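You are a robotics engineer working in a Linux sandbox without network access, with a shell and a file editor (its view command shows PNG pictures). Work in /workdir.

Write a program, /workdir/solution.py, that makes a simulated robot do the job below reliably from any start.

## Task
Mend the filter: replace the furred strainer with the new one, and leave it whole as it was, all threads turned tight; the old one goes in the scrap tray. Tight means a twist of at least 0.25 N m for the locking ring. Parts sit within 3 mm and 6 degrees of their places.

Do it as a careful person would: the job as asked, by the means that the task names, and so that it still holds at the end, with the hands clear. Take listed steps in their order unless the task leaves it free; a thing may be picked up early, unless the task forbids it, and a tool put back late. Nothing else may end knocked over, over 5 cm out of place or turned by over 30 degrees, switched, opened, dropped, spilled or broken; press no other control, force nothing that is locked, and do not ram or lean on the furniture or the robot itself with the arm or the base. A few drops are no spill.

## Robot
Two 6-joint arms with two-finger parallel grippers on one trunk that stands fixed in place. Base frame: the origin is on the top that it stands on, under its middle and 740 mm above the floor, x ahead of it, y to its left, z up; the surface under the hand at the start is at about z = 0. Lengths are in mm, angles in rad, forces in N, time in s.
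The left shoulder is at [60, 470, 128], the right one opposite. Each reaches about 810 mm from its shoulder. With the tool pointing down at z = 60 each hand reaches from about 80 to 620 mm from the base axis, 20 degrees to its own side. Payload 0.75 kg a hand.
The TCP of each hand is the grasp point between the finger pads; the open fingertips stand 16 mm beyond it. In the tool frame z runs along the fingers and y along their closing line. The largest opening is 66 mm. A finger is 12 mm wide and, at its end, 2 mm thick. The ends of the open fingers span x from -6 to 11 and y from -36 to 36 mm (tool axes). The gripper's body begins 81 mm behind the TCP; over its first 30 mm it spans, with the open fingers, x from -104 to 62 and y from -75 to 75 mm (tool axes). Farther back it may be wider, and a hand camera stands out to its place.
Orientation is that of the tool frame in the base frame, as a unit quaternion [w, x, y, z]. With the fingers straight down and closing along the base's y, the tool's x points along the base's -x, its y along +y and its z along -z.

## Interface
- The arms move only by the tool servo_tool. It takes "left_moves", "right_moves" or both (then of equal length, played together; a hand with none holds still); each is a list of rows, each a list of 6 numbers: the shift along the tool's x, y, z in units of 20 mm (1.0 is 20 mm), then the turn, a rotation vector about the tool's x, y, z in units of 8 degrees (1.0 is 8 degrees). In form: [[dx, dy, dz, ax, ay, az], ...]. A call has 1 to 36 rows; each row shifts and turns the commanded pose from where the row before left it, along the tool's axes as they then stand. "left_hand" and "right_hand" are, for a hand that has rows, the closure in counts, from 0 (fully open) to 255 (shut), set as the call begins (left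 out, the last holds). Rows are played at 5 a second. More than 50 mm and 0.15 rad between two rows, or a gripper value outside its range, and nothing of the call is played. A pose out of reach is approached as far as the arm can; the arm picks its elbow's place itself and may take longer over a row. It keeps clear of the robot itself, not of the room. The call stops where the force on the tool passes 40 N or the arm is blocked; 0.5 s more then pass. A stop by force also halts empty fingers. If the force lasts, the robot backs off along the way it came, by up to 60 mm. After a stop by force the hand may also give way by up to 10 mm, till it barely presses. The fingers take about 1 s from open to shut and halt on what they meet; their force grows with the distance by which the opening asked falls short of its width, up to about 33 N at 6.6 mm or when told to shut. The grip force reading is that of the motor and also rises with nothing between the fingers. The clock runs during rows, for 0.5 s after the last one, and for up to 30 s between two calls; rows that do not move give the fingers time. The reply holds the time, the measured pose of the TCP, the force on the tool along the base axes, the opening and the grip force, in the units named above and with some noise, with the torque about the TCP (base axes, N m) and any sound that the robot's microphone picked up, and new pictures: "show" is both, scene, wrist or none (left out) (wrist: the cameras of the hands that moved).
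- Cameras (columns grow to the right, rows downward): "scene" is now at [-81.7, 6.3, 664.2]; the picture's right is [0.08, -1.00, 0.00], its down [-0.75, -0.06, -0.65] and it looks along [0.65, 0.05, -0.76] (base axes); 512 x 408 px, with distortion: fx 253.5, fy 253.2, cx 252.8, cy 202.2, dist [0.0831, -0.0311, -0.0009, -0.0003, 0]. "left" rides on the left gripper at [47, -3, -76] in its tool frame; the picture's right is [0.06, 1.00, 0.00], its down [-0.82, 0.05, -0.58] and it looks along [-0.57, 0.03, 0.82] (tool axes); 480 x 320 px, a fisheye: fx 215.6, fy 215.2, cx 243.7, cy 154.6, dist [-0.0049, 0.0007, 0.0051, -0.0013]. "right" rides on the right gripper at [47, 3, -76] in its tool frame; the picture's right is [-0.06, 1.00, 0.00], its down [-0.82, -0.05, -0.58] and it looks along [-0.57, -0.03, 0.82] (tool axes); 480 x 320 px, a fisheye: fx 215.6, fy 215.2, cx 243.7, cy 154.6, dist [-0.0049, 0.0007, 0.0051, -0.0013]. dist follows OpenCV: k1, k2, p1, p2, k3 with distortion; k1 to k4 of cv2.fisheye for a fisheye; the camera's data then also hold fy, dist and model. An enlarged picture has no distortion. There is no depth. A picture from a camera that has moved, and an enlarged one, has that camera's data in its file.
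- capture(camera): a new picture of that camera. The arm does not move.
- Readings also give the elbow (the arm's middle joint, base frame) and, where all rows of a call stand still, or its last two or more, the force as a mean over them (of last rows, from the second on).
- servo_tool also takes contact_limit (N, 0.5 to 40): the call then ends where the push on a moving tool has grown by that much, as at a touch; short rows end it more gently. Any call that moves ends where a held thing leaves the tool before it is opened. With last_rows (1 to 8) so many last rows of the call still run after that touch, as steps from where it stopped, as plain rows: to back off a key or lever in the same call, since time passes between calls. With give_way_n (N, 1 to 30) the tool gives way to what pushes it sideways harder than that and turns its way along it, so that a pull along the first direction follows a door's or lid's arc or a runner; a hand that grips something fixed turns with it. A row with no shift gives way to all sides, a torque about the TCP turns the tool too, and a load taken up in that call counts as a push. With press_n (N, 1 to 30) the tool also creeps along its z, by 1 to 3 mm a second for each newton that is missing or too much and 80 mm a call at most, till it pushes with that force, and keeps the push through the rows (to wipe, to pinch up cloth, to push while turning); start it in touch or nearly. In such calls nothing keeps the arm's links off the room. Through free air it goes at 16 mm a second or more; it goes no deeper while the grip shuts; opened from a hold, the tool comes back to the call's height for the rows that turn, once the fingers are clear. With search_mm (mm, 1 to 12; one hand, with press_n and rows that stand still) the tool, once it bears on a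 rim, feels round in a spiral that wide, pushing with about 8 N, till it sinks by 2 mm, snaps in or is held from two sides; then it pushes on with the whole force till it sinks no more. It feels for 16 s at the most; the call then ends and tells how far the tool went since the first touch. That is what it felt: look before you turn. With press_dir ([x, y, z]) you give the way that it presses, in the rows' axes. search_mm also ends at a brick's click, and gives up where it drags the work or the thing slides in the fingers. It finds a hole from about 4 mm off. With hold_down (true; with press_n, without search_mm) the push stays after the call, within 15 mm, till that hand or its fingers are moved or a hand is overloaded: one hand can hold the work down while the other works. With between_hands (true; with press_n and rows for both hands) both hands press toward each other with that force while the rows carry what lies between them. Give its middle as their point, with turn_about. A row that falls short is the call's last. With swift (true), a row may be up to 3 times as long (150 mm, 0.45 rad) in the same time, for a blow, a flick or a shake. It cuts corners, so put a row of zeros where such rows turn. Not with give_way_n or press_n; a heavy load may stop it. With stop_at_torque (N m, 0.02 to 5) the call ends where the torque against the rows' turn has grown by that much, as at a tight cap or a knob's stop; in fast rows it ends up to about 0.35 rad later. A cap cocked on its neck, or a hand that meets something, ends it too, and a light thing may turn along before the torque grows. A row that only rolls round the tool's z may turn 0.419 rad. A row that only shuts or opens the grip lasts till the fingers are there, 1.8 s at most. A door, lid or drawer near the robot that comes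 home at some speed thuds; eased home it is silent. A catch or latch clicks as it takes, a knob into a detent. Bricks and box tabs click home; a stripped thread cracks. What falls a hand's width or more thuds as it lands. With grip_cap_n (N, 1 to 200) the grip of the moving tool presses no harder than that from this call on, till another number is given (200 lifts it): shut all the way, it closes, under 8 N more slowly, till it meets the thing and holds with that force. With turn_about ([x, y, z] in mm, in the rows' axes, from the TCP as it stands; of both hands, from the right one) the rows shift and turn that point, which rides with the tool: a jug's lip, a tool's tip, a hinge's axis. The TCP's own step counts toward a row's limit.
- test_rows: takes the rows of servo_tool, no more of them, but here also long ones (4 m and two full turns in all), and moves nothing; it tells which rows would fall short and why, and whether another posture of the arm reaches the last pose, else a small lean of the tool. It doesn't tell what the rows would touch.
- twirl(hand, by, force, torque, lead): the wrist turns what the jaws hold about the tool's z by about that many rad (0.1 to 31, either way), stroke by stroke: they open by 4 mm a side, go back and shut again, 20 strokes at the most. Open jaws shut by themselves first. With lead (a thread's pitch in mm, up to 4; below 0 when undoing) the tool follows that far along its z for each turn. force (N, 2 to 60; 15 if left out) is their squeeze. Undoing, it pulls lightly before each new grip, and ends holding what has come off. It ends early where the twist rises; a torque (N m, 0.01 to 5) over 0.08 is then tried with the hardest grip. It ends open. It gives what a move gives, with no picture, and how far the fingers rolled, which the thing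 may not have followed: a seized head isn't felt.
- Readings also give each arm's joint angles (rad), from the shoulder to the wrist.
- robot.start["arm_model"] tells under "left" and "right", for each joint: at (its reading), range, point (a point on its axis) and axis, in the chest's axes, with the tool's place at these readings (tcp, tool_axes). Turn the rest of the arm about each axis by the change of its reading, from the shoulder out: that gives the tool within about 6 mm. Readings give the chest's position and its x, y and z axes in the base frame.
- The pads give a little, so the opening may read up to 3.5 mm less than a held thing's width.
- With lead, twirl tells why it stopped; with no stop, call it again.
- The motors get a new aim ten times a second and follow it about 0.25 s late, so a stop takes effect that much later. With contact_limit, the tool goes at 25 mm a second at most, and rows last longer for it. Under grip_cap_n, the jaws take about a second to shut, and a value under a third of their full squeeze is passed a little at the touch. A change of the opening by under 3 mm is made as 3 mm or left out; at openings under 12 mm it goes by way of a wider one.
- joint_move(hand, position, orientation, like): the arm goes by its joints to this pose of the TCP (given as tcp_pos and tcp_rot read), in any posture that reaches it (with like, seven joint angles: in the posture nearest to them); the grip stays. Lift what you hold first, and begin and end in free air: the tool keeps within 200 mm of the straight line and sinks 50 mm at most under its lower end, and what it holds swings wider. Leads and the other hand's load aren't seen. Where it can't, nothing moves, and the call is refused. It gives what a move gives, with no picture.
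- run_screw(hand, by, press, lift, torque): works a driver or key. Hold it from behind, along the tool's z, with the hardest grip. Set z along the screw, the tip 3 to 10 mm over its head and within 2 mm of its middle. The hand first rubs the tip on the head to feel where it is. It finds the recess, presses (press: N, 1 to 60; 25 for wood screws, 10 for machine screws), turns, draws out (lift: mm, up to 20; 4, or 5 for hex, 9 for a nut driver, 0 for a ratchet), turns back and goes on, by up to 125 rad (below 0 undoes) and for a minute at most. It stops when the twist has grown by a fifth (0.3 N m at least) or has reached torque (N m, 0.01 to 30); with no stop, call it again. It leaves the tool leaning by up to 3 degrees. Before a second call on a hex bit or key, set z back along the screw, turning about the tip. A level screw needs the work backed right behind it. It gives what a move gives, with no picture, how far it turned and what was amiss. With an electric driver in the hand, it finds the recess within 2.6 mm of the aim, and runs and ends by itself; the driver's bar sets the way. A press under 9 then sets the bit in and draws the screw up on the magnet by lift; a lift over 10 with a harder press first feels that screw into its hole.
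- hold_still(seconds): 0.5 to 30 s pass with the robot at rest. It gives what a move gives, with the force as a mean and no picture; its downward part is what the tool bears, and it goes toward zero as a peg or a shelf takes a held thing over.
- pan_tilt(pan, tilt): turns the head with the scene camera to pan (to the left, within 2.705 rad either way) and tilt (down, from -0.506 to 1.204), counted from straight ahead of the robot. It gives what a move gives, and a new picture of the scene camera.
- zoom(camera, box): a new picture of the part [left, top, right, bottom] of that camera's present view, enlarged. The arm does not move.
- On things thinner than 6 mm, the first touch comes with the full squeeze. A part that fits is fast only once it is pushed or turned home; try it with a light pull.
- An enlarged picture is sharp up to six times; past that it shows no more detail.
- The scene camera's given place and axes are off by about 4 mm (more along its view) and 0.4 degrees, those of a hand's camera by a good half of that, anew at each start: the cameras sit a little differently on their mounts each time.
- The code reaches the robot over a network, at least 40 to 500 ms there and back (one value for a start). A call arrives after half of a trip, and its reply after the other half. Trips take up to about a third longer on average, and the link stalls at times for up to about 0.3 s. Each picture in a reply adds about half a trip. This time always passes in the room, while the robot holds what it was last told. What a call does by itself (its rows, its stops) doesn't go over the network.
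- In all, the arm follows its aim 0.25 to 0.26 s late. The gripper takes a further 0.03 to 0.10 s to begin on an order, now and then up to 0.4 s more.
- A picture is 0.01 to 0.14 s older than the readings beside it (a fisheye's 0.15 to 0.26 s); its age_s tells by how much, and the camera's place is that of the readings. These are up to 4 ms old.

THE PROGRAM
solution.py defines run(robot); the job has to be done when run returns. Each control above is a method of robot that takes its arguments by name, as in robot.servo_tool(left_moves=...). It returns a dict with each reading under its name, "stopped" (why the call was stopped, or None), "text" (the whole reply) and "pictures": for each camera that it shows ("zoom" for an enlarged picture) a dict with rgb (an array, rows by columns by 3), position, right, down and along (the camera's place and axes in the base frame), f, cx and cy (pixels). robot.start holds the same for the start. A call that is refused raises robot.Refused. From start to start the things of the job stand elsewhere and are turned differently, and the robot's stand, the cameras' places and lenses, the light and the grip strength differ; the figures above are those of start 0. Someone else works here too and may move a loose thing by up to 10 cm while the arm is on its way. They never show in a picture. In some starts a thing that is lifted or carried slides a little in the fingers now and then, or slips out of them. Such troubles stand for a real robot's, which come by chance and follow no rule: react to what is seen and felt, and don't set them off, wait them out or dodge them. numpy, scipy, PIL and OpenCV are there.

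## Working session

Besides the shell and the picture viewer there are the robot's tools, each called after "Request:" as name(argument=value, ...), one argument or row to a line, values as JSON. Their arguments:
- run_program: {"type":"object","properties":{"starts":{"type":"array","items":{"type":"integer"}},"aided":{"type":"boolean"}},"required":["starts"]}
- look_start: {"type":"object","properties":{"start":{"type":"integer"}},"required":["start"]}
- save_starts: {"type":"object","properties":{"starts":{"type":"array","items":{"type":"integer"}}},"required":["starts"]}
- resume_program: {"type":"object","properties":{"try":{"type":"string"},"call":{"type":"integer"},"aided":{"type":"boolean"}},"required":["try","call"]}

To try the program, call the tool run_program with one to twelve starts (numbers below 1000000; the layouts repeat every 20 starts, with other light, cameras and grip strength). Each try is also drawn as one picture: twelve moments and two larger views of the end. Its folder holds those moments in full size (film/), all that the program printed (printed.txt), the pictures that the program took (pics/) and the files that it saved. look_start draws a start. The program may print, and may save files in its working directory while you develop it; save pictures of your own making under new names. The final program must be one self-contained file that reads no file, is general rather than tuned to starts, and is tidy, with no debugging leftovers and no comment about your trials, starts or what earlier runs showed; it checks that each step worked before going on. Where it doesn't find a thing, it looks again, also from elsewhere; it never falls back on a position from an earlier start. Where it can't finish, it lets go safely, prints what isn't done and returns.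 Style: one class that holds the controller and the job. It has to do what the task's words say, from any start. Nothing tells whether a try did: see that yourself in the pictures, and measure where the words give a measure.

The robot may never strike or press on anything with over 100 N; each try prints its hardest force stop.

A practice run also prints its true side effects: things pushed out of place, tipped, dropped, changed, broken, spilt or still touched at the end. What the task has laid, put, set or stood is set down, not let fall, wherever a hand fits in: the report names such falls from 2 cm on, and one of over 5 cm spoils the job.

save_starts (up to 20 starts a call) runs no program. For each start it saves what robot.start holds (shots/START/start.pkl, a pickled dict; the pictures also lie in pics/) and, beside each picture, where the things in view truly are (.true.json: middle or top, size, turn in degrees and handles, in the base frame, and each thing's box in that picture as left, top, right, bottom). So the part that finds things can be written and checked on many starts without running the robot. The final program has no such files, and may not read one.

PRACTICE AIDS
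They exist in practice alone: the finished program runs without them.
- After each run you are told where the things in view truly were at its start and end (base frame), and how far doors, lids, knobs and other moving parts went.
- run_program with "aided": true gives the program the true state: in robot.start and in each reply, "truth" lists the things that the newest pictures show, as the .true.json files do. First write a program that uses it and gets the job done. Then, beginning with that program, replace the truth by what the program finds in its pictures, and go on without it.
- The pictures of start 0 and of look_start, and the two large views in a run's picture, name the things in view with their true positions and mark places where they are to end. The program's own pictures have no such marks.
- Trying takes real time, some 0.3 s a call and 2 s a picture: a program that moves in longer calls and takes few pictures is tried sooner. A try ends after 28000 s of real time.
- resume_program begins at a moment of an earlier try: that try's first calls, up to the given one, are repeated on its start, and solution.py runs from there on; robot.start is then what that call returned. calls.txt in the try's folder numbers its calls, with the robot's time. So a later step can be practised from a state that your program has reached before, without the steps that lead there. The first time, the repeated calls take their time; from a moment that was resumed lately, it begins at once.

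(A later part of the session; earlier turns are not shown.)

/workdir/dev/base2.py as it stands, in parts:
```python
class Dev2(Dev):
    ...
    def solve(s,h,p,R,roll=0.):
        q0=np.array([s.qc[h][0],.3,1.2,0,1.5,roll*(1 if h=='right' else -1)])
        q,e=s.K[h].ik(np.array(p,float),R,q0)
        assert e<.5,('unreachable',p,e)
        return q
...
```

View /tmp/a.png

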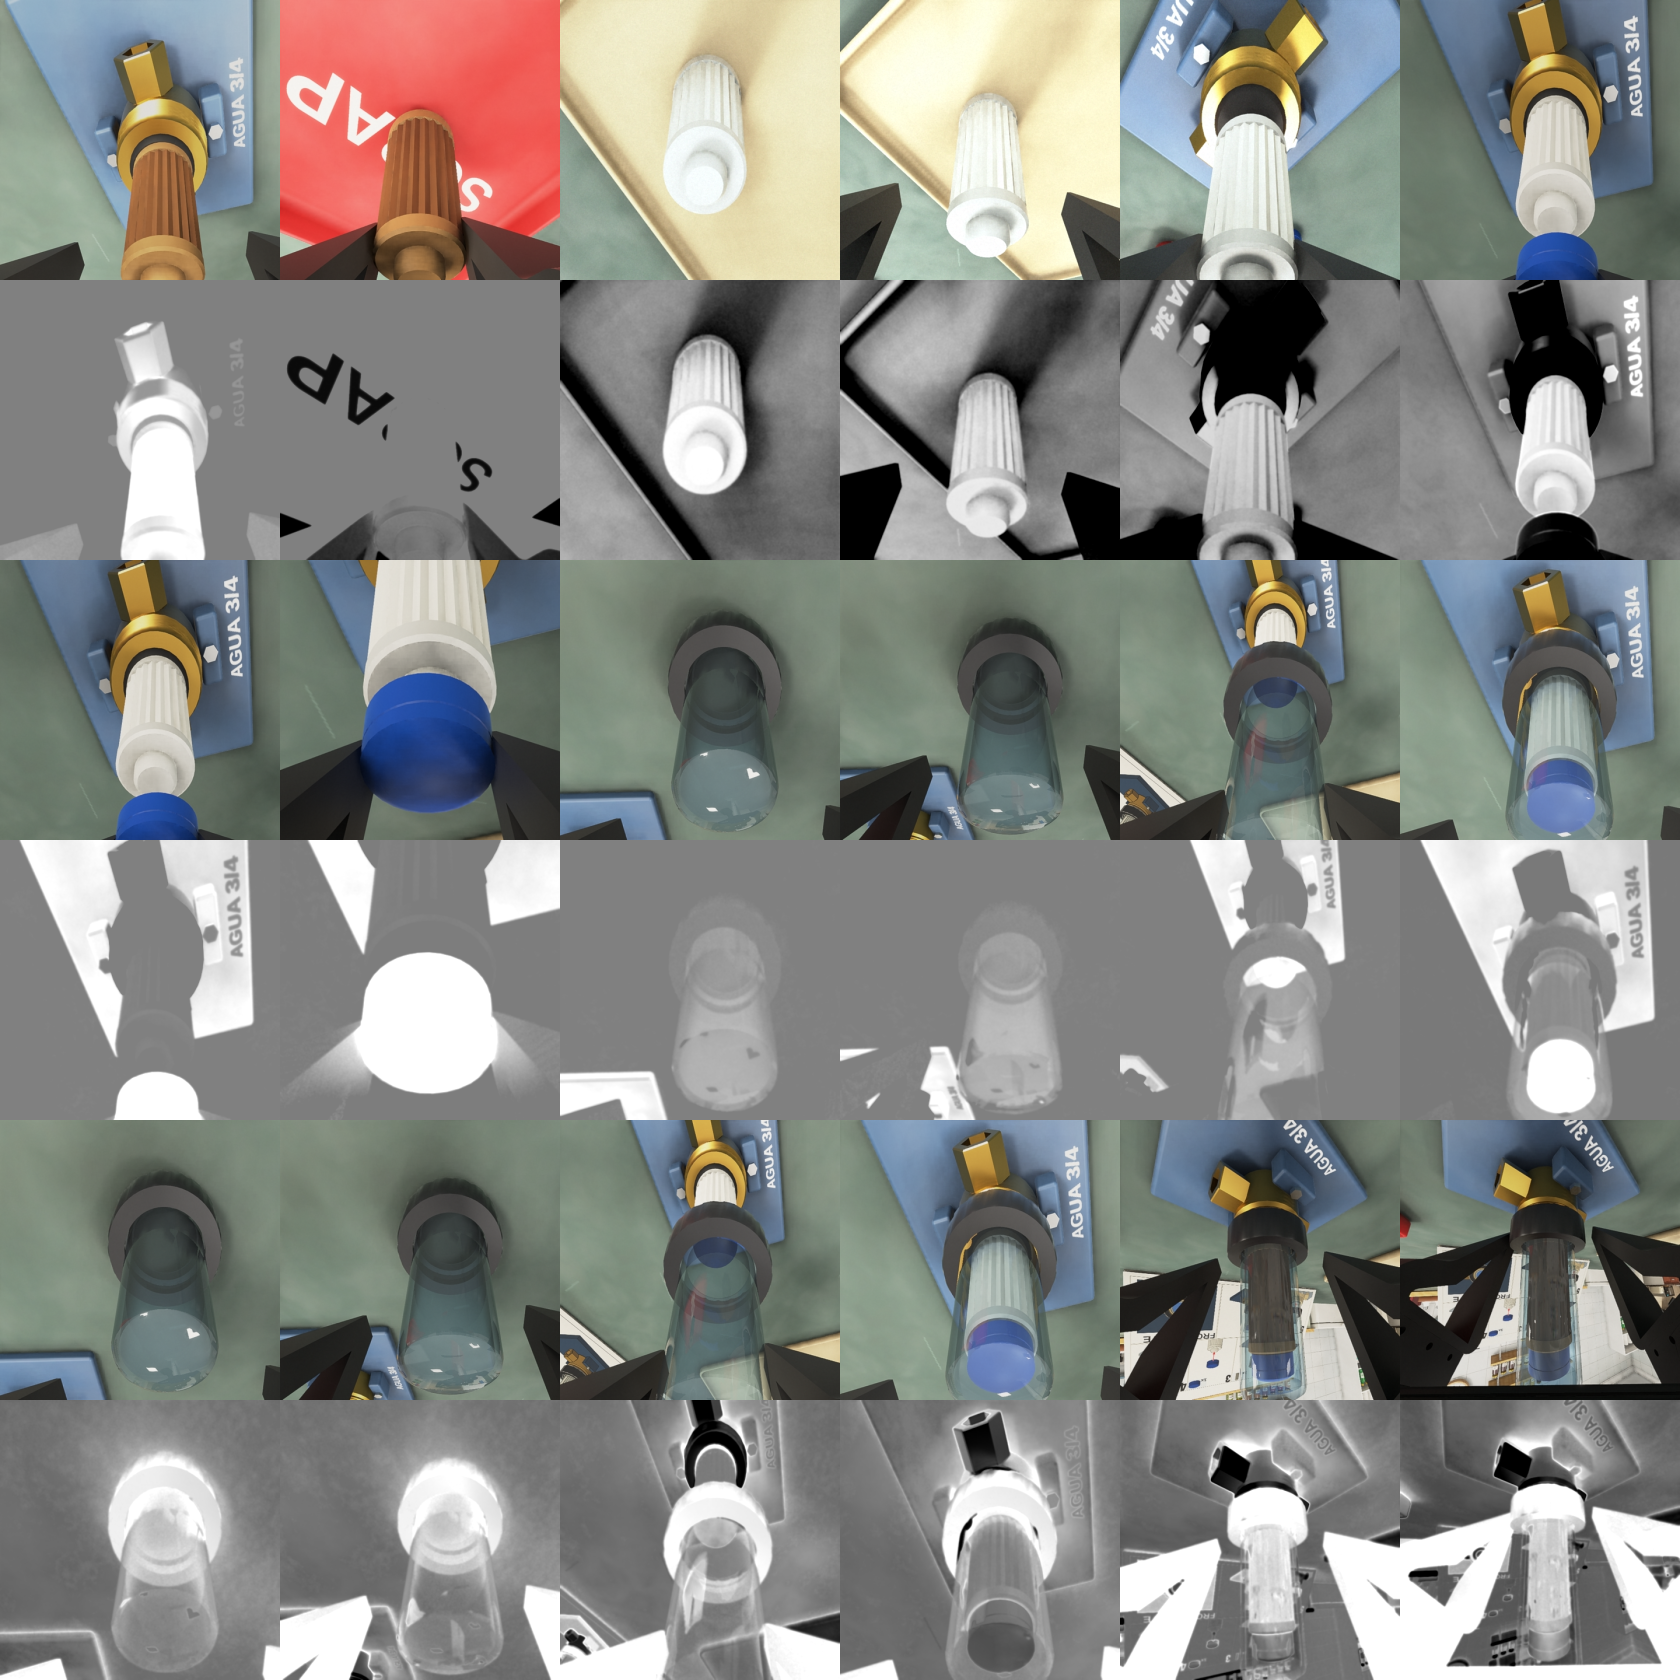

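```bash
cd /workdir && cat > dev/main.py <<'E'
"""Replaces the strainer of a water filter.

The filter is taken apart from the top (ring, bowl, cap, strainer) and built up again in the
leaflet's order. Things are found by fitting their outlines to pictures; the same fits keep the
arms calibrated against the filter's head. Lengths are in mm, angles in rad, forces in N.
"""
from collections import namedtuple

import cv2
import numpy as np
from scipy.ndimage import gaussian_filter1d
from scipy.spatial.transform import Rotation

HANDS = ("left", "right")
JOINTS = [0, 1, 3, 4, 5, 6]
UP = np.array([0.0, 0.0, 1.0])
POINTING_DOWN = np.diag([-1.0, 1.0, -1.0])
FRICTION_LAG = np.array([5.0, 12.0, 9.0, 2.0, 2.0, 2.0]) * 1e-3
GRIP_POINT = np.array([3.0, 0.0, 11.0])
FINGER_EDGES = (((7.0, -0.16, 16.05), (-0.5, -0.22, 15.96), (0, -1, 0)),
                ((-3.0, 0.16, 12.3), (-18.6, 4.53, -30.0), (0, -1, 0)),
                ((12.3, 11.02, -5.0), (8.6, 2.64, 14.0), (1, 0, 0)))
FINGER_HULL = np.array([[-3, -1, 17], [10, -1, 17], [10, 4, 17], [-3, 4, 17],
                        [-27, 5, -50], [20, 5, -50], [22, 36, -50], [-27, 36, -50]], float)
WORKSPACE = np.array([[60.0, -480.0], [500.0, 480.0]])
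SLOT = {"left": slice(0, 6), "right": slice(6, 12), "head": slice(12, 15)}
TRAVEL_HEIGHT = 190.0

# A shape is a list of upright pieces: cylinders (size is the radius) or boxes (half the sides).
# A piece without a tint only hides what lies behind it.
Piece = namedtuple("Piece", "tint size low high")
PLATE = [Piece("blue", (70, 55), 0, 10), Piece(None, 30, 10, 50)]
SCRAP_TRAY = [Piece("red", (80, 80), 0, 25)]
RING = [Piece("dark", 28.7, 0, 19)]
GLASS = [Piece("glass", 19.5, 10, 97.5)]
STUB = Piece(None, 8.5, 70, 78)

# grip: where it is held; width: the opening there; seat: its height on the head; entry: the
# height from which it is guided by what is under it.
Part = namedtuple("Part", "shape grip width seat entry")
PARTS = {"bowl": Part(RING + GLASS, 65, 38.4, 54, 152),
         "cap": Part([Piece("blue", 13, 0, 15)], 10, 24.5, 128, 136),
         "old strainer": Part([Piece("rust", 14.7, 0, 70), STUB], 58, 28.5, 58, 71),
         "new strainer": Part([Piece("white", 14.7, 0, 70), STUB], 58, 28.5, 58, 71)}

RING_LEAN, RING_SWING, RING_GRIP, RING_WIDTH = 0.61, 0.9, 12.5, 56.7
RING_TIGHT, RING_FREE, RING_HANG, PITCH = 45.0, 51.0, 9.0, 2.0
TWIST_AIM, TWIST_ENOUGH = 0.45, 0.32

inverse = np.linalg.inv


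def turn(vector):
    return cv2.Rodrigues(np.asarray(vector, float))[0]


def unit(v):
    return v / np.linalg.norm(v, axis=-1, keepdims=True)


def frame(position=(0, 0, 0), axes=np.eye(3)):
    pose = np.eye(4)
    pose[:3, :3], pose[:3, 3] = axes, position
    return pose


def moved(pose, points):
    return np.asarray(points, float) @ pose[:3, :3].T + pose[:3, 3]


def nudged(pose, change):
    """The pose shifted by change[:3] and turned by change[3:] in its own axes."""
    return pose @ frame(change[:3], turn(change[3:]))


def gap(a, b):
    """Shift and turn, in outer axes, that lead from pose a to pose b."""
    return np.r_[b[:3, 3] - a[:3, 3], Rotation.from_matrix(b[:3, :3] @ a[:3, :3].T).as_rotvec()]


def tilt_of(pose):
    return np.arccos(np.clip(pose[2, 2], -1, 1))


def grip_frame(lean):
    """The upright frame between the fingertips of a leaning tool, in the tool's axes."""
    return frame(GRIP_POINT, (turn([0, -lean, 0]) @ POINTING_DOWN).T)


def variances(*deviations):
    return np.diag(np.square(deviations, dtype=float))


def camera_pose(picture):
    axes = np.array([picture["right"], picture["down"], picture["along"]], float).T
    return frame(picture["position"], Rotation.from_matrix(axes).as_matrix())


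def project(picture, points):
    """Pixels of points that are given in the camera's axes."""
    x, y, z = np.moveaxis(points, -1, 0)
    k = picture.get("dist")
    if picture.get("model") == "fisheye":
        r = np.hypot(x, y) + 1e-9
        t = np.arctan2(r, z)
        g = t * np.polyval([k[3], k[2], k[1], k[0], 1], t * t) / r
        a, b = x * g, y * g
    else:
        a, b = x / np.maximum(z, 1.0), y / np.maximum(z, 1.0)
        if k is not None:
            g = np.polyval([k[4], k[1], k[0], 1], np.minimum(a * a + b * b, 2.5))
            a, b = a * g, b * g
    return np.stack([a * picture["f"] + picture["cx"], b * picture.get("fy", picture["f"]) + picture["cy"]], -1)


def in_view(picture, pixels, margin=0):
    return ((pixels >= margin) & (pixels <= np.array(picture["rgb"].shape[1::-1]) - 1 - margin)).all(-1)


def sample(image, pixels):
    return cv2.remap(image, pixels.astype(np.float32), None, cv2.INTER_LINEAR, borderMode=cv2.BORDER_REPLICATE)


def log_colours(picture):
    return np.log(cv2.GaussianBlur(picture["rgb"].astype(np.float32), (0, 0), 0.7) + 20)


def tinted(picture, tint):
    """A picture in which things of that tint are brighter than what surrounds them."""
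    r, g, b = np.moveaxis(log_colours(picture), 2, 0)
    light = (r + g + b) / 3
    return {"blue": lambda: np.maximum(b - (g + r) / 2, -0.1),
            "glass": lambda: np.clip(b - r, -0.1, 0.3) - 0.3 * light,
            "red": lambda: np.maximum(r - g, 0.2),
            "rust": lambda: np.clip(r - g, -0.1, 0.35) + np.clip(g - b, 0.1, 0.35),
            "white": lambda: 0.5 * np.minimum(np.minimum(r, g), b) - np.clip(r - b + 0.05, 0, 0.4),
            "dark": lambda: -0.4 * light - np.clip(2 * g - r - b, -0.05, 0.2) - 0.5 * np.clip(b - r - 0.1, 0, 0.4),
            "black": lambda: -0.5 * light}[tint]()


def raised(shape, height):
    return [piece._replace(low=piece.low + height, high=piece.high + height) for piece in shape]


def hull_points(shape, margin=0.0):
    points = []
    for piece in shape:
        if np.isscalar(piece.size):
            angle = np.arange(12) * np.pi / 6
            rim = np.c_[np.cos(angle), np.sin(angle)] * (piece.size + margin)
        else:
            rim = np.array([[1, 1], [1, -1], [-1, -1], [-1, 1]]) * np.add(piece.size, margin)
        points += [np.c_[rim, np.full(len(rim), z)] for z in (piece.low, piece.high)]
    return np.concatenate(points)


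def box_outline(piece, eye, n=20, rounding=2.0):
    """Rows of (point, tangent, outward normal) along the silhouette of a flat box."""
    sides = []
    for axis, sign in ((0, 1), (0, -1), (1, 1), (1, -1)):
        out, along = sign * np.eye(3)[axis], np.eye(3)[1 - axis]
        near = eye @ out > piece.size[axis]
        line = out * (piece.size[axis] - rounding) + UP * (piece.low + rounding if near else piece.high - rounding)
        line = line + np.linspace(-1, 1, n)[:, None] * along * (piece.size[1 - axis] - 8)
        normal = unit(np.cross(along, line - eye))
        normal *= np.sign(normal @ (out - UP if near else out + UP))[:, None]
        sides.append(np.stack([line + rounding * normal, np.tile(along, (n, 1)), normal], 1))
    return np.concatenate(sides)


def cylinder_outline(piece, eye, n=14):
    """Rows of (point, tangent, outward normal) along the silhouette of a cylinder."""
    toward = np.arctan2(eye[1], eye[0])
    half = np.arccos(min(1.0, piece.size / np.hypot(eye[0], eye[1])))
    spread = np.linspace(-0.93, 0.93, n)
    near, far = toward + half * spread, toward + np.pi + (np.pi - half) * spread
    heights = (piece.low + piece.high + spread * (piece.high - piece.low)) / 2
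    strokes = [(near if eye[2] > piece.low else far, piece.low, True), (far if eye[2] > piece.high else near, piece.high, True),
               (np.full(n, toward - half), heights, False), (np.full(n, toward + half), heights, False)]
    rows = []
    for angle, z, is_rim in strokes:
        out = np.c_[np.cos(angle), np.sin(angle), np.zeros(n)]
        rows.append(np.stack([out * piece.size + np.outer(z, UP), np.cross(UP, out) if is_rim else out * 0 + UP, out], 1))
    return np.concatenate(rows)


def hidden(piece, eye, points):
    """Which points the cylinder hides from the eye."""
    ray = points - eye
    rise = np.where(np.abs(ray[:, 2]) < 1e-9, 1e-9, ray[:, 2])
    a, b = np.sort(np.clip([(piece.low + 0.1 - eye[2]) / rise, (piece.high - 0.1 - eye[2]) / rise], 0, 1), axis=0)
    t = np.clip(-(ray[:, :2] @ eye[:2]) / ((ray[:, :2] ** 2).sum(1) + 1e-9), a, b)
    return (b > a) & (np.linalg.norm(eye[:2] + t[:, None] * ray[:, :2], axis=1) < piece.size + 0.5)


def outline(shape, eye):
    """The visible silhouette of a shape, as a list of (tint, rows)."""
    solid = [piece for piece in shape if np.isscalar(piece.size) and piece.tint != "glass"]
    strokes = []
    for piece in shape:
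        if piece.tint:
            rows = (cylinder_outline if np.isscalar(piece.size) else box_outline)(piece, eye)
            for other in solid:
                if other is not piece:
                    rows = rows[~hidden(other, eye, rows[:, 0])]
            strokes.append((piece.tint, rows))
    return strokes


def find_edges(image, pixels, normals, reach):
    """How far along its normal from each pixel the tint (channel 3) falls off, and how steeply."""
    steps = np.arange(-reach - 3, reach + 3.01, 0.5)
    line = pixels[:, None] + steps[:, None] * normals[:, None]
    across = (normals[:, ::-1] * [-1, 1])[:, None]
    profile = np.mean([sample(image, line + side * across) for side in (-2, -1, 0, 1, 2)], axis=0)
    slope = 2 * gaussian_filter1d(profile, 2.0, axis=1, order=1)
    each = np.arange(len(pixels))
    best = 6 + (-slope[:, 6:-6, 3] / (1 + (steps[6:-6] / reach) ** 2)).argmax(1)
    fall = -slope[each, best, 3]
    contrast = np.linalg.norm(slope[..., :3], axis=2)
    best = best - 3 + contrast[each[:, None], best[:, None] + np.arange(-3, 4)].argmax(1)
    a, b, c = (contrast[each, best + i] for i in (-1, 0, 1))
    return steps[best] + 0.25 * np.clip((a - c) / np.minimum(a - 2 * b + c, -1e-6), -1, 1), fall


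def fit_outline(picture, pose, strokes_for, prior, reaches, blocked=None, change=np.zeros(6)):
    """Fit a thing's pose in the camera's axes, searching ever nearer to its outline.

    Returns the change of the pose, its covariance and the share of the outline that was found.
    """
    images, information, share = {}, inverse(prior), 0.0
    for reach in reaches:
        now = nudged(pose, change)
        found, wanted = [np.zeros((0, 8))], 0
        for tint, rows in strokes_for(inverse(now)[:3, 3]):
            at, ahead, out = (project(picture, moved(now, rows[:, 0] + 0.1 * d)) for d in (0, rows[:, 1], rows[:, 2]))
            normal = unit(ahead - at + 1e-12)[:, ::-1] * [-1, 1]
            normal *= np.sign(((out - at) * normal).sum(1))[:, None]
            keep = in_view(picture, at, 4)
            if blocked is not None:
                keep[keep] = ~blocked[at[keep, 1].astype(int), at[keep, 0].astype(int)]
            if not keep.any():
                continue
            if tint not in images:
                images[tint] = np.dstack([picture["rgb"].astype(np.float32), tinted(picture, tint)])
            grain = moved(now, rows[keep, 0])[:, 2] / picture["f"]
            shift, fall = find_edges(images[tint], at[keep], normal[keep], max(2, round(reach / np.median(grain))))
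            edges = np.c_[rows[keep, 0], normal[keep], at[keep] + shift[:, None] * normal[keep], grain]
            found.append(edges[fall > 0.008])
            wanted += keep.sum()
        found = np.concatenate(found)
        if len(found) < 10:
            return np.zeros(6), prior, 0.0

        def misses(y):
            offset = project(picture, moved(nudged(pose, y), found[:, :3])) - found[:, 5:7]
            return (offset * found[:, 3:5]).sum(1) * found[:, 7]

        tolerance = np.maximum(0.3, 0.6 * found[:, 7])
        for width in (1.0, 0.5, 0.25, 0.25, 0.25):
            miss = misses(change)
            slope = np.array([misses(change + 1e-4 * e) - miss for e in np.eye(6)]).T / 1e-4
            weight = 1 / (1 + (miss / np.maximum(tolerance, width * reach)) ** 2) ** 2 / (2 * tolerance) ** 2
            covariance = inverse(information + slope.T @ (slope * weight[:, None]))
            change = change - covariance @ (information @ change + slope.T @ (weight * miss))
        share = (np.abs(misses(change)) < 2.5 * tolerance).sum() / wanted
    picture.setdefault("marks", []).append((project(picture, moved(nudged(pose, change), found[:, :3])), found[:, 5:7]))  # DEBUG
    return change, covariance, share


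def scan(picture, pose, shape, spans, yaws=None):
    """The shift within spans (x, y) and the yaw at which the outline stands out best from its ground."""
    step = 4.0 if np.isscalar(shape[0].size) else 10.0
    cells = np.stack(np.meshgrid(*(np.arange(-span, span + 1, step) for span in spans)), -1).reshape(-1, 2)
    eye = inverse(pose)[:3, 3]
    tint, rows = outline(shape, eye)[0]
    image, rows = tinted(picture, tint), rows[::2]
    if yaws is None:
        yaws = [np.arctan2(eye[1] - cells[:, 1], eye[0] - cells[:, 0]) - np.arctan2(eye[1], eye[0])]
    best = (-np.inf, None)
    for yaw in yaws:
        yaw = np.broadcast_to(yaw, len(cells))
        values, seen = [], True
        for side in (-step, step):
            points = rows[:, 0] + side * rows[:, 2]
            flat = (points[:, 0] + 1j * points[:, 1]) * np.exp(1j * yaw)[:, None] + (cells @ [1, 1j])[:, None]
            pixels = project(picture, moved(pose, np.stack([flat.real, flat.imag, flat.real * 0 + points[:, 2]], -1)))
            values.append(sample(image, pixels))
            seen = seen & in_view(picture, pixels)
        score = (np.tanh((values[0] - values[1]) / 0.15) * seen).mean(1)
        i = score.argmax()
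        if score[i] > best[0]:
            best = (score[i], np.r_[cells[i], 0, 0, 0, yaw[i]])
    return best[1]


class FilterChange:
    """The controller of both arms and the job. A step that goes wrong raises RuntimeError."""

    def __init__(self, robot):
        self.robot = robot
        self.reading = start = robot.start
        self.lens = dict(start["pictures"])
        self.belief = np.zeros(15)
        self.spread = variances(*[0.03, 0.03, 0.03, 0.04, 0.04, 0.04] * 2, 5, 5, 0.012)
        self.arm, self.mount, self.guide, self.held = {}, {}, {}, {}
        self.aim, self.way, self.lag, self.doubt = {}, {}, {}, {}
        chest = frame(start["chest position"], np.array(start["chest axes"]).T)
        for hand in HANDS:
            model = start["arm_model"][hand]
            axes = Rotation.from_matrix(np.array(model["tool_axes"]).T).as_matrix()
            self.arm[hand] = dict(at=np.array(model["at"])[JOINTS], range=np.array(model["range"])[JOINTS],
                                  point=moved(chest, np.array(model["point"])[JOINTS]),
                                  axis=unit(np.array(model["axis"])[JOINTS] @ chest[:3, :3].T),
                                  tool=chest @ frame(model["tcp"], axes))
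            self.mount[hand] = inverse(self.read_pose(hand)) @ camera_pose(self.lens[hand])
            self.guide[hand], self.held[hand] = grip_frame(0), None
            self.aim[hand], self.way[hand] = self.joints(hand), np.zeros(6)
            self.lag[hand] = np.c_[np.zeros(6), FRICTION_LAG]
            self.doubt[hand] = np.array([variances(5e-3, 0.3 * lag) for lag in FRICTION_LAG])
        self.stack = ["old strainer", "cap", "bowl"]
        self.ring_height = RING_TIGHT
        self.places, self.spots, self.user = {}, {}, {}
        self.registered, self.active = set(), None

    # ---- kinematics ----

    def forward(self, hand, q):
        """The tool's pose at these joint angles, and its derivatives by them."""
        arm, pose, points, axes = self.arm[hand], np.eye(4), [], []
        for point, axis, angle in zip(arm["point"], arm["axis"], q - arm["at"]):
            points.append(moved(pose, point))
            axes.append(pose[:3, :3] @ axis)
            step = turn(axis * angle)
            pose = pose @ frame(point - step @ point, step)
        pose = pose @ arm["tool"]
        return pose, np.r_[np.cross(axes, pose[:3, 3] - points).T, np.transpose(axes)]

    def backward(self, hand, goal, q):
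        """Joint angles near q that give the pose."""
        weight = np.array([1, 1, 1, 200, 200, 200.0])
        for _ in range(60):
            pose, jacobian = self.forward(hand, q)
            miss, jacobian = gap(pose, goal) * weight, jacobian * weight[:, None]
            size = np.linalg.norm(miss)
            if size < 0.01:
                break
            step = np.linalg.solve(jacobian.T @ jacobian + np.eye(6) * (1 + size), jacobian.T @ miss)
            q = np.clip(q + step * min(1, 0.4 / np.abs(step).max()), *self.arm[hand]["range"].T)
        if size > 2:
            raise RuntimeError("the %s arm cannot reach %s" % (hand, goal[:3, 3].round()))
        return q

    def read_pose(self, hand):
        w, x, y, z = self.reading[hand + "_tcp_rot"]
        return frame(self.reading[hand + "_tcp_pos"], Rotation.from_quat([x, y, z, w]).as_matrix())

    def joints(self, hand):
        """The calibrated joint angles; the finer reading of the TCP makes up for their rounding."""
        q = np.array(self.reading[hand + "_joint angles"])[JOINTS]
        pose, jacobian = self.forward(hand, q)
        jacobian, miss = jacobian[:3], self.read_pose(hand)[:3, 3] - pose[:3, 3]
        return q + jacobian.T @ np.linalg.solve(jacobian @ jacobian.T + np.eye(3) * 5e3, miss) + self.belief[SLOT[hand]]

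    def pose(self, hand):
        return self.forward(hand, self.joints(hand))[0]

    def point(self, hand):
        """Where the guided point is: between the fingertips, or at the foot of the held part."""
        return (self.pose(hand) @ self.guide[hand])[:3, 3]

    def force(self, hand):
        return np.array(self.reading[hand + "_contact_force"])

    def outward(self, hand, place):
        return np.asarray(place)[..., :2] - self.arm[hand]["point"][0, :2]

    def station(self, hand, place, swing=0.0):
        """The tool's pose that has the guided frame upright at the place, facing away from the shoulder."""
        x, y = self.outward(hand, place)
        return frame(place, turn(UP * (np.arctan2(y, x) + swing))) @ inverse(self.guide[hand])

    def nearest_hand(self, *places):
        return min(HANDS, key=lambda hand: max(np.linalg.norm(self.outward(hand, place)) for place in places))

    def lean_for(self, hand, height, *places):
        """The least lean with which the arm reaches over the places without stretching."""
        distance = max(np.linalg.norm(self.outward(hand, place)) for place in places)
        leans = np.arange(0.35, 0.9, 0.03)
        span = np.hypot(distance - 211 * np.sin(leans), height + 211 * np.cos(leans) - self.arm[hand]["point"][1, 2])
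        return leans[np.maximum(span, 560).argmin()]

    # ---- motion ----

    def call(self, name, **arguments):
        reply = getattr(self.robot, name)(**arguments)
        if "left_tcp_pos" in reply:
            self.reading = reply
        return reply

    def rows_to(self, hand, aims):
        rows, q = [], self.aim[hand]
        pose = self.forward(hand, q)[0]
        for aim in aims:
            span = gap(pose, self.forward(hand, aim)[0])
            n = 1 + int(max(np.linalg.norm(span[:3]) / 40, np.linalg.norm(span[3:]) / 0.13, np.abs(aim - q).max() / 0.2))
            for i in range(1, n + 1):
                last, pose = pose, self.forward(hand, q + (aim - q) * i / n)[0]
                step = gap(np.eye(4), inverse(last) @ pose)
                rows.append(np.r_[step[:3] / 20, step[3:] / np.radians(8)].tolist())
            q = aim
        self.aim[hand] = q
        return rows

    def send(self, hand, rows, **options):
        """Play the rows. Returns why they were stopped, if they were."""
        for i in range(0, len(rows), 36):
            stopped = self.call("servo_tool", **{hand + "_moves": rows[i:i + 36]}, **options)["stopped"]
            if stopped:
                self.aim[hand] = self.joints(hand) - self.belief[SLOT[hand]]
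                self.way[hand] = np.zeros(6)
                self.doubt[hand][:, 0, 0] += 1e-2 ** 2
                return stopped
        return None

    def follow(self, hand, path, free=True, **options):
        """Lead the joints through the path, aiming ahead of each by what its friction holds back."""
        lag, offset, begin = self.lag[hand], self.belief[SLOT[hand]], self.joints(hand)
        q, aim, aims, driven = begin, self.aim[hand], [], np.zeros(6, bool)
        for goal in path:
            going = np.abs(goal - q) > 5e-4
            self.way[hand] = np.where(going, np.sign(goal - q), self.way[hand])
            q = np.where(going, goal, q)
            aim = np.where(going, q - offset + lag[:, 0] + self.way[hand] * lag[:, 1], aim)
            aims.append(aim)
            driven |= going
        stopped = self.send(hand, self.rows_to(hand, aims), **options)
        if stopped and not options:
            raise RuntimeError("the %s arm was stopped: %s" % (hand, stopped))
        if free and not stopped:
            self.learn_lag(hand, driven, np.abs(q - begin)[:5].max())
        return stopped

    def learn_lag(self, hand, driven, distance):
        """A Kalman step on each driven joint's sag and friction, from how far it trails its aim."""
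        lag, trail = self.lag[hand], self.aim[hand] - self.joints(hand) + self.belief[SLOT[hand]]
        drift = 2e-3 + 0.02 * distance
        for j in np.flatnonzero(driven):
            doubt = self.doubt[hand][j] + variances(drift, 30 * drift * FRICTION_LAG[j])
            h = np.array([1, self.way[hand][j]])
            gain = doubt @ h / (h @ doubt @ h + 1e-3 ** 2)
            lag[j] += gain * (trail[j] - h @ lag[j])
            lag[j, 1] = np.clip(lag[j, 1], 0.3 * FRICTION_LAG[j], 2.0 * FRICTION_LAG[j])
            self.doubt[hand][j] = doubt - np.outer(gain, h @ doubt)

    def go(self, hand, *goals, step=25.0, **options):
        """Move the tool along straight lines through the poses."""
        q, path = self.joints(hand), []
        pose = self.forward(hand, q)[0]
        for goal in goals:
            span = gap(pose, goal)
            n = 1 + int(max(np.linalg.norm(span[:3]) / step, np.linalg.norm(span[3:]) / 0.1))
            for t in np.arange(1, n + 1) / n:
                q = self.backward(hand, frame(pose[:3, 3] + t * span[:3], turn(t * span[3:]) @ pose[:3, :3]), q)
                path.append(q)
            pose = goal
        return self.follow(hand, path, **options)

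    def travel(self, hand, place, height=TRAVEL_HEIGHT):
        """Go to the place from above, crossing the table no lower than the height."""
        here = self.point(hand)
        height = max(height, place[2])
        rise = [frame(UP * (height - here[2])) @ self.pose(hand)] if here[2] < height - 8 else []
        across = np.linspace(np.r_[here[:2], max(height, here[2])], np.r_[place[:2], height],
                             2 + int(np.linalg.norm(place[:2] - here[:2]) / 74))[1:]
        down = [place] if height > place[2] else []
        self.go(hand, *rise, *(self.station(hand, p) for p in [*across, *down]))

    def settle(self, hand, place, within, swing=0.0):
        """Bring the guided point to rest at the place."""
        goal = self.station(hand, place, swing)
        for _ in range(8):
            q, miss = self.joints(hand), place - self.point(hand)
            pose, jacobian = self.forward(hand, q)
            lean = np.linalg.norm(gap(pose, goal)[3:])
            if np.linalg.norm(miss * [1, 1, 0.5]) < within and lean < 0.02:
                break
            if np.linalg.norm(self.force(hand)) > 22:
                raise RuntimeError("something is in the way of the %s hand" % hand)
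            if lean < 0.015:
                lever = jacobian[:3, :3] + np.cross(jacobian[3:, :3].T, self.point(hand) - pose[:3, 3]).T
                q[:3] += lever.T @ np.linalg.solve(lever @ lever.T + np.eye(3) * 300, miss)
                self.follow(hand, [q])
            else:
                self.go(hand, goal)
        self.debug("settle", _, place - self.point(hand))  # DEBUG

    def lower(self, hand, place, step=2.5):
        """Go down toward the place, step by step, until something bears the hand. Returns the height."""
        free_force = self.force(hand)[2]
        for z in np.arange(self.point(hand)[2] - step, place[2] - step / 2, -step):
            self.go(hand, self.station(hand, np.r_[place[:2], z]))
            force = self.force(hand)
            self.debug("lower", z, self.point(hand) - np.r_[place[:2], z], force)  # DEBUG
            if force[2] > max(free_force, 1.0) + 4.5 or np.linalg.norm(force) > 22:
                break
            free_force += 0.3 * min(force[2] - free_force, 1.0)
        return self.point(hand)[2]

    def relax(self, hand):
        """Aim where the joints are, so that the hand neither presses nor springs back."""
        self.way[hand] = np.zeros(6)
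        self.send(hand, self.rows_to(hand, [self.joints(hand) - self.belief[SLOT[hand]] + self.lag[hand][:, 0]]))

    def jaws(self, hand, shut):
        self.send(hand, [[0.0] * 6], **{hand + "_hand": 255 if shut else 0})
        return self.reading[hand + "_opening"]

    def rest(self, hand):
        """Take the hand out of the way, to its own side."""
        x, y, _ = self.arm[hand]["point"][0]
        self.guide[hand] = grip_frame(0.35)
        self.travel(hand, np.array([x + 256, y - 45 * np.sign(y), 240]))

    def use(self, hand):
        """Make room for this hand at the filter, and calibrate it there the first time."""
        if self.active not in (None, hand):
            self.rest(self.active)
        self.active = hand
        if hand not in self.registered:
            self.view_head(hand, 100, 210)
            self.view_head(hand, 60, 170)
            self.registered.add(hand)

    # ---- vision ----

    def head(self, z=0.0):
        return np.r_[self.belief[SLOT["head"]][:2], z]

    def camera(self, name):
        return camera_pose(self.lens[name]) if name == "scene" else self.pose(name) @ self.mount[name]

    def enlarge(self, camera, points):
        """An enlarged picture of points that are given in the camera's axes."""
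        lens = self.lens[camera]
        size = np.array(lens["rgb"].shape[1::-1])
        pixels = project(lens, points)
        low = np.clip(pixels.min(0) - 6, 0, size - 30)
        high = np.clip(pixels.max(0) + 6, low + 30, size)
        return self.call("zoom", camera=camera, box=[int(v) for v in (*low, *high)])["pictures"]["zoom"]

    def blocked(self, hand, picture, by_load):
        """Where the fingers, and on request what they hold, cover the hand's picture."""
        half = [0, self.reading[hand + "_opening"] / 2, 0]
        hulls = [(FINGER_HULL + half) * [1, side, 1] for side in (1, -1)]
        if by_load and self.held[hand]:
            hulls += [moved(self.guide[hand], hull_points([piece], 1.5)) for piece in self.shape(self.held[hand])]
        mask = np.zeros(picture["rgb"].shape[:2], np.uint8)
        for hull in hulls:
            pixels = project(picture, moved(inverse(self.mount[hand]), hull))
            cv2.fillConvexPoly(mask, cv2.convexHull(np.clip(pixels, -5e3, 5e3).astype(np.int32)), 1)
        return mask > 0

    def shape(self, name):
        """A part's shape as it is now: the ring rides on the thread, hangs on the bowl or lies around it."""
        if name == "bowl" and name in self.stack:
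            return raised(RING, self.ring_height - PARTS[name].seat) + GLASS
        if name == "bowl" and name in self.held.values():
            return raised(RING, -RING_HANG) + GLASS
        return PARTS[name].shape

    def sight(self, camera, pose, shape, prior, search=0.0, is_load=False):
        """Fit a shape that is expected at the pose. Returns what fit_outline does."""
        seen = inverse(self.camera(camera)) @ pose
        picture = self.enlarge(camera, moved(seen, hull_points(shape, search + 3)))
        blocked = self.blocked(camera, picture, not is_load) if camera in HANDS else None
        start = np.zeros(6)
        if search:
            start[:2] = scan(picture, seen, shape, (search, search), None if np.isscalar(shape[0].size) else [0.0])[:2]
        reaches = (5, 3, 1.5, 1) if np.isscalar(shape[0].size) and not is_load else (14, 8, 5, 3, 1.5, 1)
        change, covariance, share = fit_outline(picture, seen, lambda eye: outline(shape, eye), prior, reaches, blocked, start)
        self.debug("sight", camera, shape[0].tint, change * [1, 1, 1, 57, 57, 57], np.sqrt(np.diag(covariance)) * [1, 1, 1, 57, 57, 57], share, picture=picture)  # DEBUG
        return change, covariance, share

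    def calibrate_mount(self, hand):
        """Find where the hand's camera sits, from the edges of the fingers."""
        half = [0, self.reading[hand + "_opening"] / 2, 0]
        rows = np.concatenate([np.stack(np.broadcast_arrays(np.linspace(a, b, 14) + half, unit(b - a), out), 1)
                               for a, b, out in np.array(FINGER_EDGES)])
        rows = np.r_[rows, rows * [1, -1, 1]]
        seen = inverse(self.mount[hand])
        picture = self.enlarge(hand, moved(seen, np.r_[rows[:, 0] + 4, rows[:, 0] - 4]))
        change, _, share = fit_outline(picture, seen, lambda eye: [("black", rows)],
                                       variances(4, 4, 4, 0.003, 0.003, 0.003), (8, 4, 2, 1, 1))
        self.debug("mount", hand, change * [1, 1, 1, 57, 57, 57], share, picture=picture)  # DEBUG
        if share > 0.6:
            self.mount[hand] = inverse(nudged(seen, change))
        return share > 0.6

    def unsettle_head(self, shift, yaw):
        self.spread[SLOT["head"], SLOT["head"]] += variances(shift, shift, yaw)

    def look(self, hand):
        """Correct the arm's joint offsets and the head's pose from a picture of the filter."""
        shape = PLATE + [piece for name in self.stack for piece in raised(self.shape(name), PARTS[name].seat)]
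        self.spread[SLOT[hand], SLOT[hand]] += np.eye(6) * 2e-3 ** 2
        for search in (0 if hand in self.registered else 60, 40):
            head = frame(self.head(), turn(UP * self.belief[-1]))
            tool, jacobian = self.forward(hand, self.joints(hand))
            jacobian[:3] += np.cross(jacobian[3:].T, head[:3, 3] - tool[:3, 3]).T
            slope = np.zeros((6, 15))
            slope[:, SLOT[hand]] = -jacobian
            slope[[0, 1, 5], SLOT["head"]] = np.eye(3)
            slope = np.kron(np.eye(2), head[:3, :3].T) @ slope
            prior = slope @ self.spread @ slope.T + variances(0.3, 0.3, 0.3, 1e-3, 1e-3, 1e-3)
            change, covariance, share = self.sight(hand, head, shape, prior, search)
            self.debug("  surprise", change @ inverse(prior) @ change)  # DEBUG
            if share > 0.45 and change @ inverse(prior) @ change < 40:
                gain = self.spread @ slope.T @ inverse(prior)
                self.belief += gain @ change
                self.spread -= gain @ (prior - covariance) @ gain.T
                self.debug_head(hand)  # DEBUG
                return
            self.unsettle_head(20, 0.15)
        raise RuntimeError("the filter is not where it was")

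    def view_head(self, hand, back, height):
        """Look at the filter from a little way off."""
        place = self.head(height) - back * np.r_[unit(self.outward(hand, self.head())), 0]
        self.travel(hand, place, height)
        self.look(hand)

    def inspect(self, hand, name, search=0.0):
        """Measure where a part stands on the table or a tray."""
        pose = frame(self.places[name])
        change, _, share = self.sight(hand, pose, self.shape(name), variances(15, 15, 2, 0.007, 0.007, 1e-3), search)
        if share < 0.5:
            raise RuntimeError("the %s is not where it was" % name)
        self.places[name] = nudged(pose, change)[:3, 3]
        self.debug_part(name, nudged(pose, change))  # DEBUG

    def inspect_load(self, hand):
        """Measure how the part sits in the fingers."""
        name = self.held[hand]
        lever = np.eye(6)
        lever[0, 4], lever[1, 3] = -PARTS[name].grip, PARTS[name].grip
        prior = lever @ variances(1.5, 0.5, 3, 0.02, 0.06, 1e-3) @ lever.T
        change, _, share = self.sight(hand, self.pose(hand) @ self.guide[hand], self.shape(name), prior, is_load=True)
        if share > 0.4:
            self.guide[hand] = nudged(self.guide[hand], change)
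        self.debug_part(name, self.pose(hand) @ self.guide[hand])  # DEBUG

    def overview(self):
        corners = [[x, y, z] for x in WORKSPACE[:, 0] for y in WORKSPACE[:, 1] for z in (0, 80)]
        return self.enlarge("scene", moved(inverse(self.camera("scene")), corners))

    def locate(self, name, shape, picture=None):
        """Find a thing anywhere on the table with the scene camera. Returns its x, y and yaw."""
        for _ in range(2):
            picture = picture or self.overview()
            middle = frame(np.r_[WORKSPACE.mean(0), 0])
            yaws = None if np.isscalar(shape[0].size) else np.arange(0, np.pi, 0.2)
            pose = nudged(middle, scan(picture, inverse(self.camera("scene")) @ middle, shape, np.ptp(WORKSPACE, axis=0) / 2, yaws))
            change, _, share = self.sight("scene", pose, shape, variances(15, 15, 4, 0.007, 0.007, 0.2))
            if share > 0.5:
                pose = nudged(pose, change)
                self.debug_part(name, pose)  # DEBUG
                return np.r_[pose[:2, 3], np.arctan2(pose[1, 0], pose[0, 0])]
            picture = None
        raise RuntimeError("the %s is not to be seen" % name)

    def free_spot(self, hand, picture):
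        """A place on the bare table where the hand can stand a part without touching anything."""
        cells = np.stack(np.meshgrid(*(np.arange(low - 60, high + 60, 5.0) for low, high in WORKSPACE.T)), -1)
        pixels = project(picture, moved(inverse(self.camera("scene")), np.dstack([cells, cells[..., 0] * 0])))
        colours = cv2.blur(sample(log_colours(picture), pixels), (3, 3))
        colours -= np.median(colours, axis=(0, 1))
        light = colours.mean(2, keepdims=True)
        bare = (np.abs(colours - light).max(2) < 0.05) & (np.abs(light[..., 0]) < 0.6) & in_view(picture, pixels)
        room = 5 * cv2.distanceTransform(np.pad(bare, 1).astype(np.uint8), cv2.DIST_L2, 5)[1:-1, 1:-1]
        tall = [self.head(), *self.places.values(), *self.spots.values()]
        apart = np.min([np.linalg.norm(cells - place[:2], axis=2) for place in tall], axis=0)
        reach = np.linalg.norm(self.outward(hand, cells), axis=2)
        along = np.clip((cells * unit(self.outward(hand, cells))).sum(2), 0, None)
        from_mast = np.linalg.norm(cells - along[..., None] * unit(self.outward(hand, cells)), axis=2)
        margin = np.min([room - 45, apart - 145, from_mast - 130, reach - 260, 540 - reach, 440 - cells[..., 0]], axis=0)
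        score = np.minimum(margin, 30) - 0.03 * np.linalg.norm(cells - self.head()[:2], axis=2)
        best = np.unravel_index(score.argmax(), score.shape)
        self.debug("spot", hand, cells[best], margin[best], picture=dict(rgb=np.dstack([bare * 120, (margin > 0) * 255, (score > score.max() - .01) * 255]).astype(np.uint8)))  # DEBUG
        if room[best] < 35:
            raise RuntimeError("there is no room on the table")
        return np.r_[cells[best], 0]

    # ---- the job ----

    def survey(self):
        """Clear the view, find the things and share the work between the hands."""
        for hand in HANDS:
            self.rest(hand)
            for lean in (0.0, 0.2, -0.2):
                self.go(hand, self.pose(hand) @ self.guide[hand] @ inverse(grip_frame(lean)))
                self.guide[hand] = grip_frame(lean)
                if self.calibrate_mount(hand):
                    break
            self.guide[hand] = grip_frame(0.35)
        self.lens["scene"] = self.call("pan_tilt", pan=0.0, tilt=1.0)["pictures"]["scene"]
        picture = self.overview()
        self.belief[SLOT["head"]] = self.locate("filter", PLATE, picture)
        self.places["scrap tray"] = np.r_[self.locate("scrap tray", SCRAP_TRAY, picture)[:2], 4]
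        self.places["new strainer"] = np.r_[self.locate("new strainer", PARTS["new strainer"].shape, picture)[:2], 4]
        self.user = {"bowl": self.nearest_hand(self.head()), "cap": self.nearest_hand(self.head()),
                     "old strainer": self.nearest_hand(self.head(), self.places["scrap tray"]),
                     "new strainer": self.nearest_hand(self.head(), self.places["new strainer"])}
        for name in ("bowl", "cap"):
            self.spots[name] = self.free_spot(self.user[name], picture)

    def ring_place(self):
        return self.head(self.ring_height + RING_GRIP)

    def swing(self, hand, start, end, step=0.1, **options):
        """Carry the hand round the filter's axis; a gripped ring rises or sinks along its thread."""
        climb = 0 if options.get("free", True) else PITCH / (2 * np.pi)
        angles = np.linspace(start, end, 2 + int(abs(end - start) / step))[1:]
        heights = np.clip(self.ring_height + climb * (angles - start), RING_TIGHT, RING_FREE)
        self.ring_height = heights[-1]
        return self.go(hand, *(self.station(hand, self.head(z + RING_GRIP), a) for z, a in zip(heights, angles)), **options)

    def swing_range(self, hand):
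        """The swings between which the wrist keeps clear of the camera's mast."""
        angles = np.linspace(-RING_SWING, RING_SWING, 19)
        wrists = np.array([moved(self.station(hand, self.ring_place(), a), -200 * UP) for a in angles])
        angles = angles[(np.linalg.norm(wrists[:, :2], axis=1) > 135) | (np.abs(angles) < 0.35)]
        return angles[0], angles[-1]

    def reach_for_ring(self, hand):
        """Straddle the bowl, calibrate over the whole swing and come down to the ring."""
        self.use(hand)
        self.guide[hand] = grip_frame(RING_LEAN)
        self.view_head(hand, 50, 170)
        self.go(hand, self.station(hand, self.head(140)), self.station(hand, self.head(95)))
        low, high = self.swing_range(hand)
        for start, end in ((0, low), (low, high), (high, 0)):
            self.go(hand, *(self.station(hand, self.head(95), a) for a in np.linspace(start, end, 7)[1:]))
            self.look(hand)
        self.settle(hand, self.head(85), 1.5)
        self.go(hand, self.station(hand, self.ring_place()), step=8)
        return low, high

    def grip_ring(self, hand, start, end):
        """Swing the open fingers to the start of a stroke and shut them on the ring."""
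        self.swing(hand, start, end)
        self.look(hand)
        self.settle(hand, self.ring_place(), 1.2, end)
        if abs(self.jaws(hand, True) - RING_WIDTH) > 2.5:
            raise RuntimeError("the fingers missed the ring")
        self.unsettle_head(1.0, 0.01)

    def leave_ring(self, hand, angle):
        self.swing(hand, angle, 0)
        self.go(hand, self.station(hand, self.head(100)))

    def ring_pose(self, hand):
        """Where the ring is seen to be, in the head's axes."""
        self.look(hand)
        change, _, share = self.sight(hand, frame(self.head(self.ring_height)), RING, variances(0.7, 0.7, 4, 0.02, 0.02, 1e-3))
        self.debug_part("ring", nudged(frame(self.head(self.ring_height)), change))  # DEBUG
        if share < 0.4:
            raise RuntimeError("the ring is not to be seen")
        return nudged(frame(UP * self.ring_height), change)

    def twist(self, hand):
        """The torque about the filter's axis that resists tightening."""
        lever = (self.pose(hand)[:3, 3] - self.head()) / 1000
        return self.reading[hand + "_moment"][2] + np.cross(lever, self.force(hand))[2]

    def unscrew(self):
        hand = self.user["bowl"]
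        low, high = self.reach_for_ring(hand)
        angle, turns = 0.0, (RING_FREE - self.ring_height) / PITCH + 0.4
        for _ in range(int(np.ceil(turns * 2 * np.pi / (high - low)))):
            self.grip_ring(hand, angle, low)
            self.swing(hand, low, high, free=False)
            self.debug_stroke(hand)  # DEBUG
            self.jaws(hand, False)
            angle = high
        self.leave_ring(hand, angle)
        self.ring_height = min(self.ring_pose(hand)[2, 3], RING_FREE)
        if self.ring_height < RING_FREE - 2:
            raise RuntimeError("the ring is still on its thread")
        self.ring_height = RING_FREE

    def tighten(self):
        hand = self.user["bowl"]
        low, high = self.reach_for_ring(hand)
        angle, running, twist = 0.0, [], 0.0
        for _ in range(int(5 * 2 * np.pi / (high - low))):
            self.grip_ring(hand, angle, high)
            angle, twist = self.tightening_stroke(hand, high, low, running)
            self.debug_stroke(hand)  # DEBUG
            self.relax(hand)
            self.jaws(hand, False)
            if twist >= TWIST_ENOUGH:
                break
        self.unsettle_head(3.0, 0.1)
        self.leave_ring(hand, angle)
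        self.ring_height = self.ring_pose(hand)[2, 3]
        if twist < TWIST_ENOUGH or self.ring_height > RING_TIGHT + 2:
            raise RuntimeError("the ring is not tight")

    def tightening_stroke(self, hand, angle, end, running):
        """Turn the gripped ring, feeling for its stop. Returns the swing and the twist beyond that of free running."""
        twist, past_stop = 0.0, 0.0
        while angle > end + 1e-6 and twist < TWIST_AIM and past_stop < 0.35:
            far = self.ring_height > RING_TIGHT + 1.2
            step = min(0.05 if twist > 0.15 else 0.6 if far else 0.12, angle - end)
            self.swing(hand, angle, angle - step, free=False)
            angle -= step
            twist = self.twist(hand) - np.median(running or [0.1])
            if twist > 0.15:
                readings = [self.twist(hand)] + [self.call("hold_still", seconds=0.5) and self.twist(hand) for _ in range(2)]
                twist = np.mean(readings) - np.median(running or [0.1])
            if twist > 0.2:
                past_stop += min(step, 0.05)
            else:
                running.append(self.twist(hand))
            self.debug("twist", angle, self.ring_height, self.twist(hand), twist, self.force(hand))  # DEBUG
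        return angle, twist

    def whereabouts(self, hand, name, search=0.0):
        """Look at a part and return where its foot is."""
        if name in self.stack:
            self.look(hand)
            return self.head(PARTS[name].seat)
        self.inspect(hand, name, search)
        return self.places[name]

    def take(self, hand, name, goal):
        """Grip a part, lift it clear and check that it came."""
        part, fitted = PARTS[name], name in self.stack
        foot = self.head(part.seat) if fitted else self.places[name]
        top = max(piece.high for piece in part.shape)
        self.guide[hand] = grip_frame(self.lean_for(hand, max(TRAVEL_HEIGHT, self.carrying_height(name) + part.grip), foot, goal))
        self.travel(hand, foot + UP * (top + 30) - 20 * np.r_[unit(self.outward(hand, foot)), 0])
        foot = self.whereabouts(hand, name, 25)
        self.go(hand, self.station(hand, foot + UP * (top + 20)))
        self.go(hand, self.station(hand, foot + UP * (part.grip + 8)), step=12)
        foot = self.whereabouts(hand, name)
        self.settle(hand, foot + UP * part.grip, 1.0)
        opening = self.jaws(hand, True)
        self.debug("take", name, opening, self.force(hand))  # DEBUG
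        if abs(opening - part.width) > 2.5:
            raise RuntimeError("the fingers missed the %s" % name)
        x, _, z = moved(inverse(self.pose(hand) @ self.guide[hand]), foot)
        self.guide[hand] = self.guide[hand] @ frame([x, 0, z])
        for rise in (3, 7, 12):
            self.go(hand, self.station(hand, foot + UP * rise), free=False)
            self.debug("lift", rise, self.point(hand) - foot, self.force(hand))  # DEBUG
            if self.force(hand)[2] < -11:
                self.go(hand, self.station(hand, foot), free=False)
                raise RuntimeError("the %s is stuck" % name)
        self.held[hand] = name
        self.places.pop(name, None)
        if fitted:
            self.stack.remove(name)
            self.unsettle_head(0.5, 0.005)
        self.go(hand, self.station(hand, np.r_[foot[:2], self.carrying_height(name)]), step=12)

    def carrying_height(self, name):
        return max(PARTS[name].entry + 16, 115)

    def let_go(self, hand):
        """Open the fingers round the standing part and draw them up past its top."""
        part = PARTS[self.held[hand]]
        foot = self.point(hand)
        self.relax(hand)
        self.jaws(hand, False)
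        self.held[hand] = None
        self.guide[hand] = frame(GRIP_POINT, self.guide[hand][:3, :3])
        top = max(piece.high for piece in part.shape)
        self.go(hand, self.station(hand, foot + UP * (top + 25)), step=12)
        return foot

    def set_down(self, hand, place):
        name = self.held[hand]
        self.travel(hand, place + UP * 35, self.carrying_height(name))
        self.inspect_load(hand)
        self.go(hand, self.station(hand, place + UP * 18), step=8)
        self.go(hand, self.station(hand, place + UP * 9), step=5)
        if self.lower(hand, place - UP * 12) > place[2] + 8:
            raise RuntimeError("something is under the %s" % name)
        self.places[name] = self.let_go(hand)
        self.inspect(hand, name, 12)

    def remove(self, name):
        """Take a part off the filter and stand it aside; the old strainer goes into the scrap tray."""
        hand = self.user[name]
        self.use(hand)
        goal = self.spots.get(name, self.places["scrap tray"])
        if not self.held[hand]:
            self.take(hand, name, goal)
        if name not in self.spots:
            self.travel(hand, goal + UP * self.carrying_height(name), 0)
            goal[:2] = self.locate("scrap tray", SCRAP_TRAY)[:2]
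        self.set_down(hand, goal)

    def install(self, name):
        """Fetch a part and lower it onto the filter."""
        hand, part = self.user[name], PARTS[name]
        self.use(hand)
        if not self.held[hand]:
            self.take(hand, name, self.head())
        outward = np.r_[unit(self.outward(hand, self.head())), 0]
        for shift in (0, 1.5, -1.5):
            self.travel(hand, self.head(part.entry + 25), self.carrying_height(name))
            self.look(hand)
            self.inspect_load(hand)
            seat = self.head(part.seat) + shift * outward
            self.go(hand, self.station(hand, np.r_[seat[:2], part.entry + 12]), step=6)
            self.settle(hand, np.r_[seat[:2], part.entry + 6], 0.8)
            if self.lower(hand, seat - UP * 8) < part.seat + 3.5:
                break
        else:
            raise RuntimeError("the %s does not go on" % name)
        self.let_go(hand)
        self.stack.append(name)
        self.unsettle_head(0.5, 0.005)
        self.look(hand)
        pose = frame(self.head(part.seat))
        change, _, share = self.sight(hand, pose, self.shape(name), variances(1, 1, 4, 0.03, 0.03, 1e-3))
        self.debug_part(name, nudged(pose, change))  # DEBUG
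        if share < 0.4 or abs(change[2]) > 3 or tilt_of(nudged(pose, change)) > 0.1:
            raise RuntimeError("the %s is not seated" % name)

    def steps(self):
        return [("find the things", self.survey),
                ("unscrew the ring", self.unscrew),
                ("take off the bowl", lambda: self.remove("bowl")),
                ("take off the cap", lambda: self.remove("cap")),
                ("scrap the old strainer", lambda: self.remove("old strainer")),
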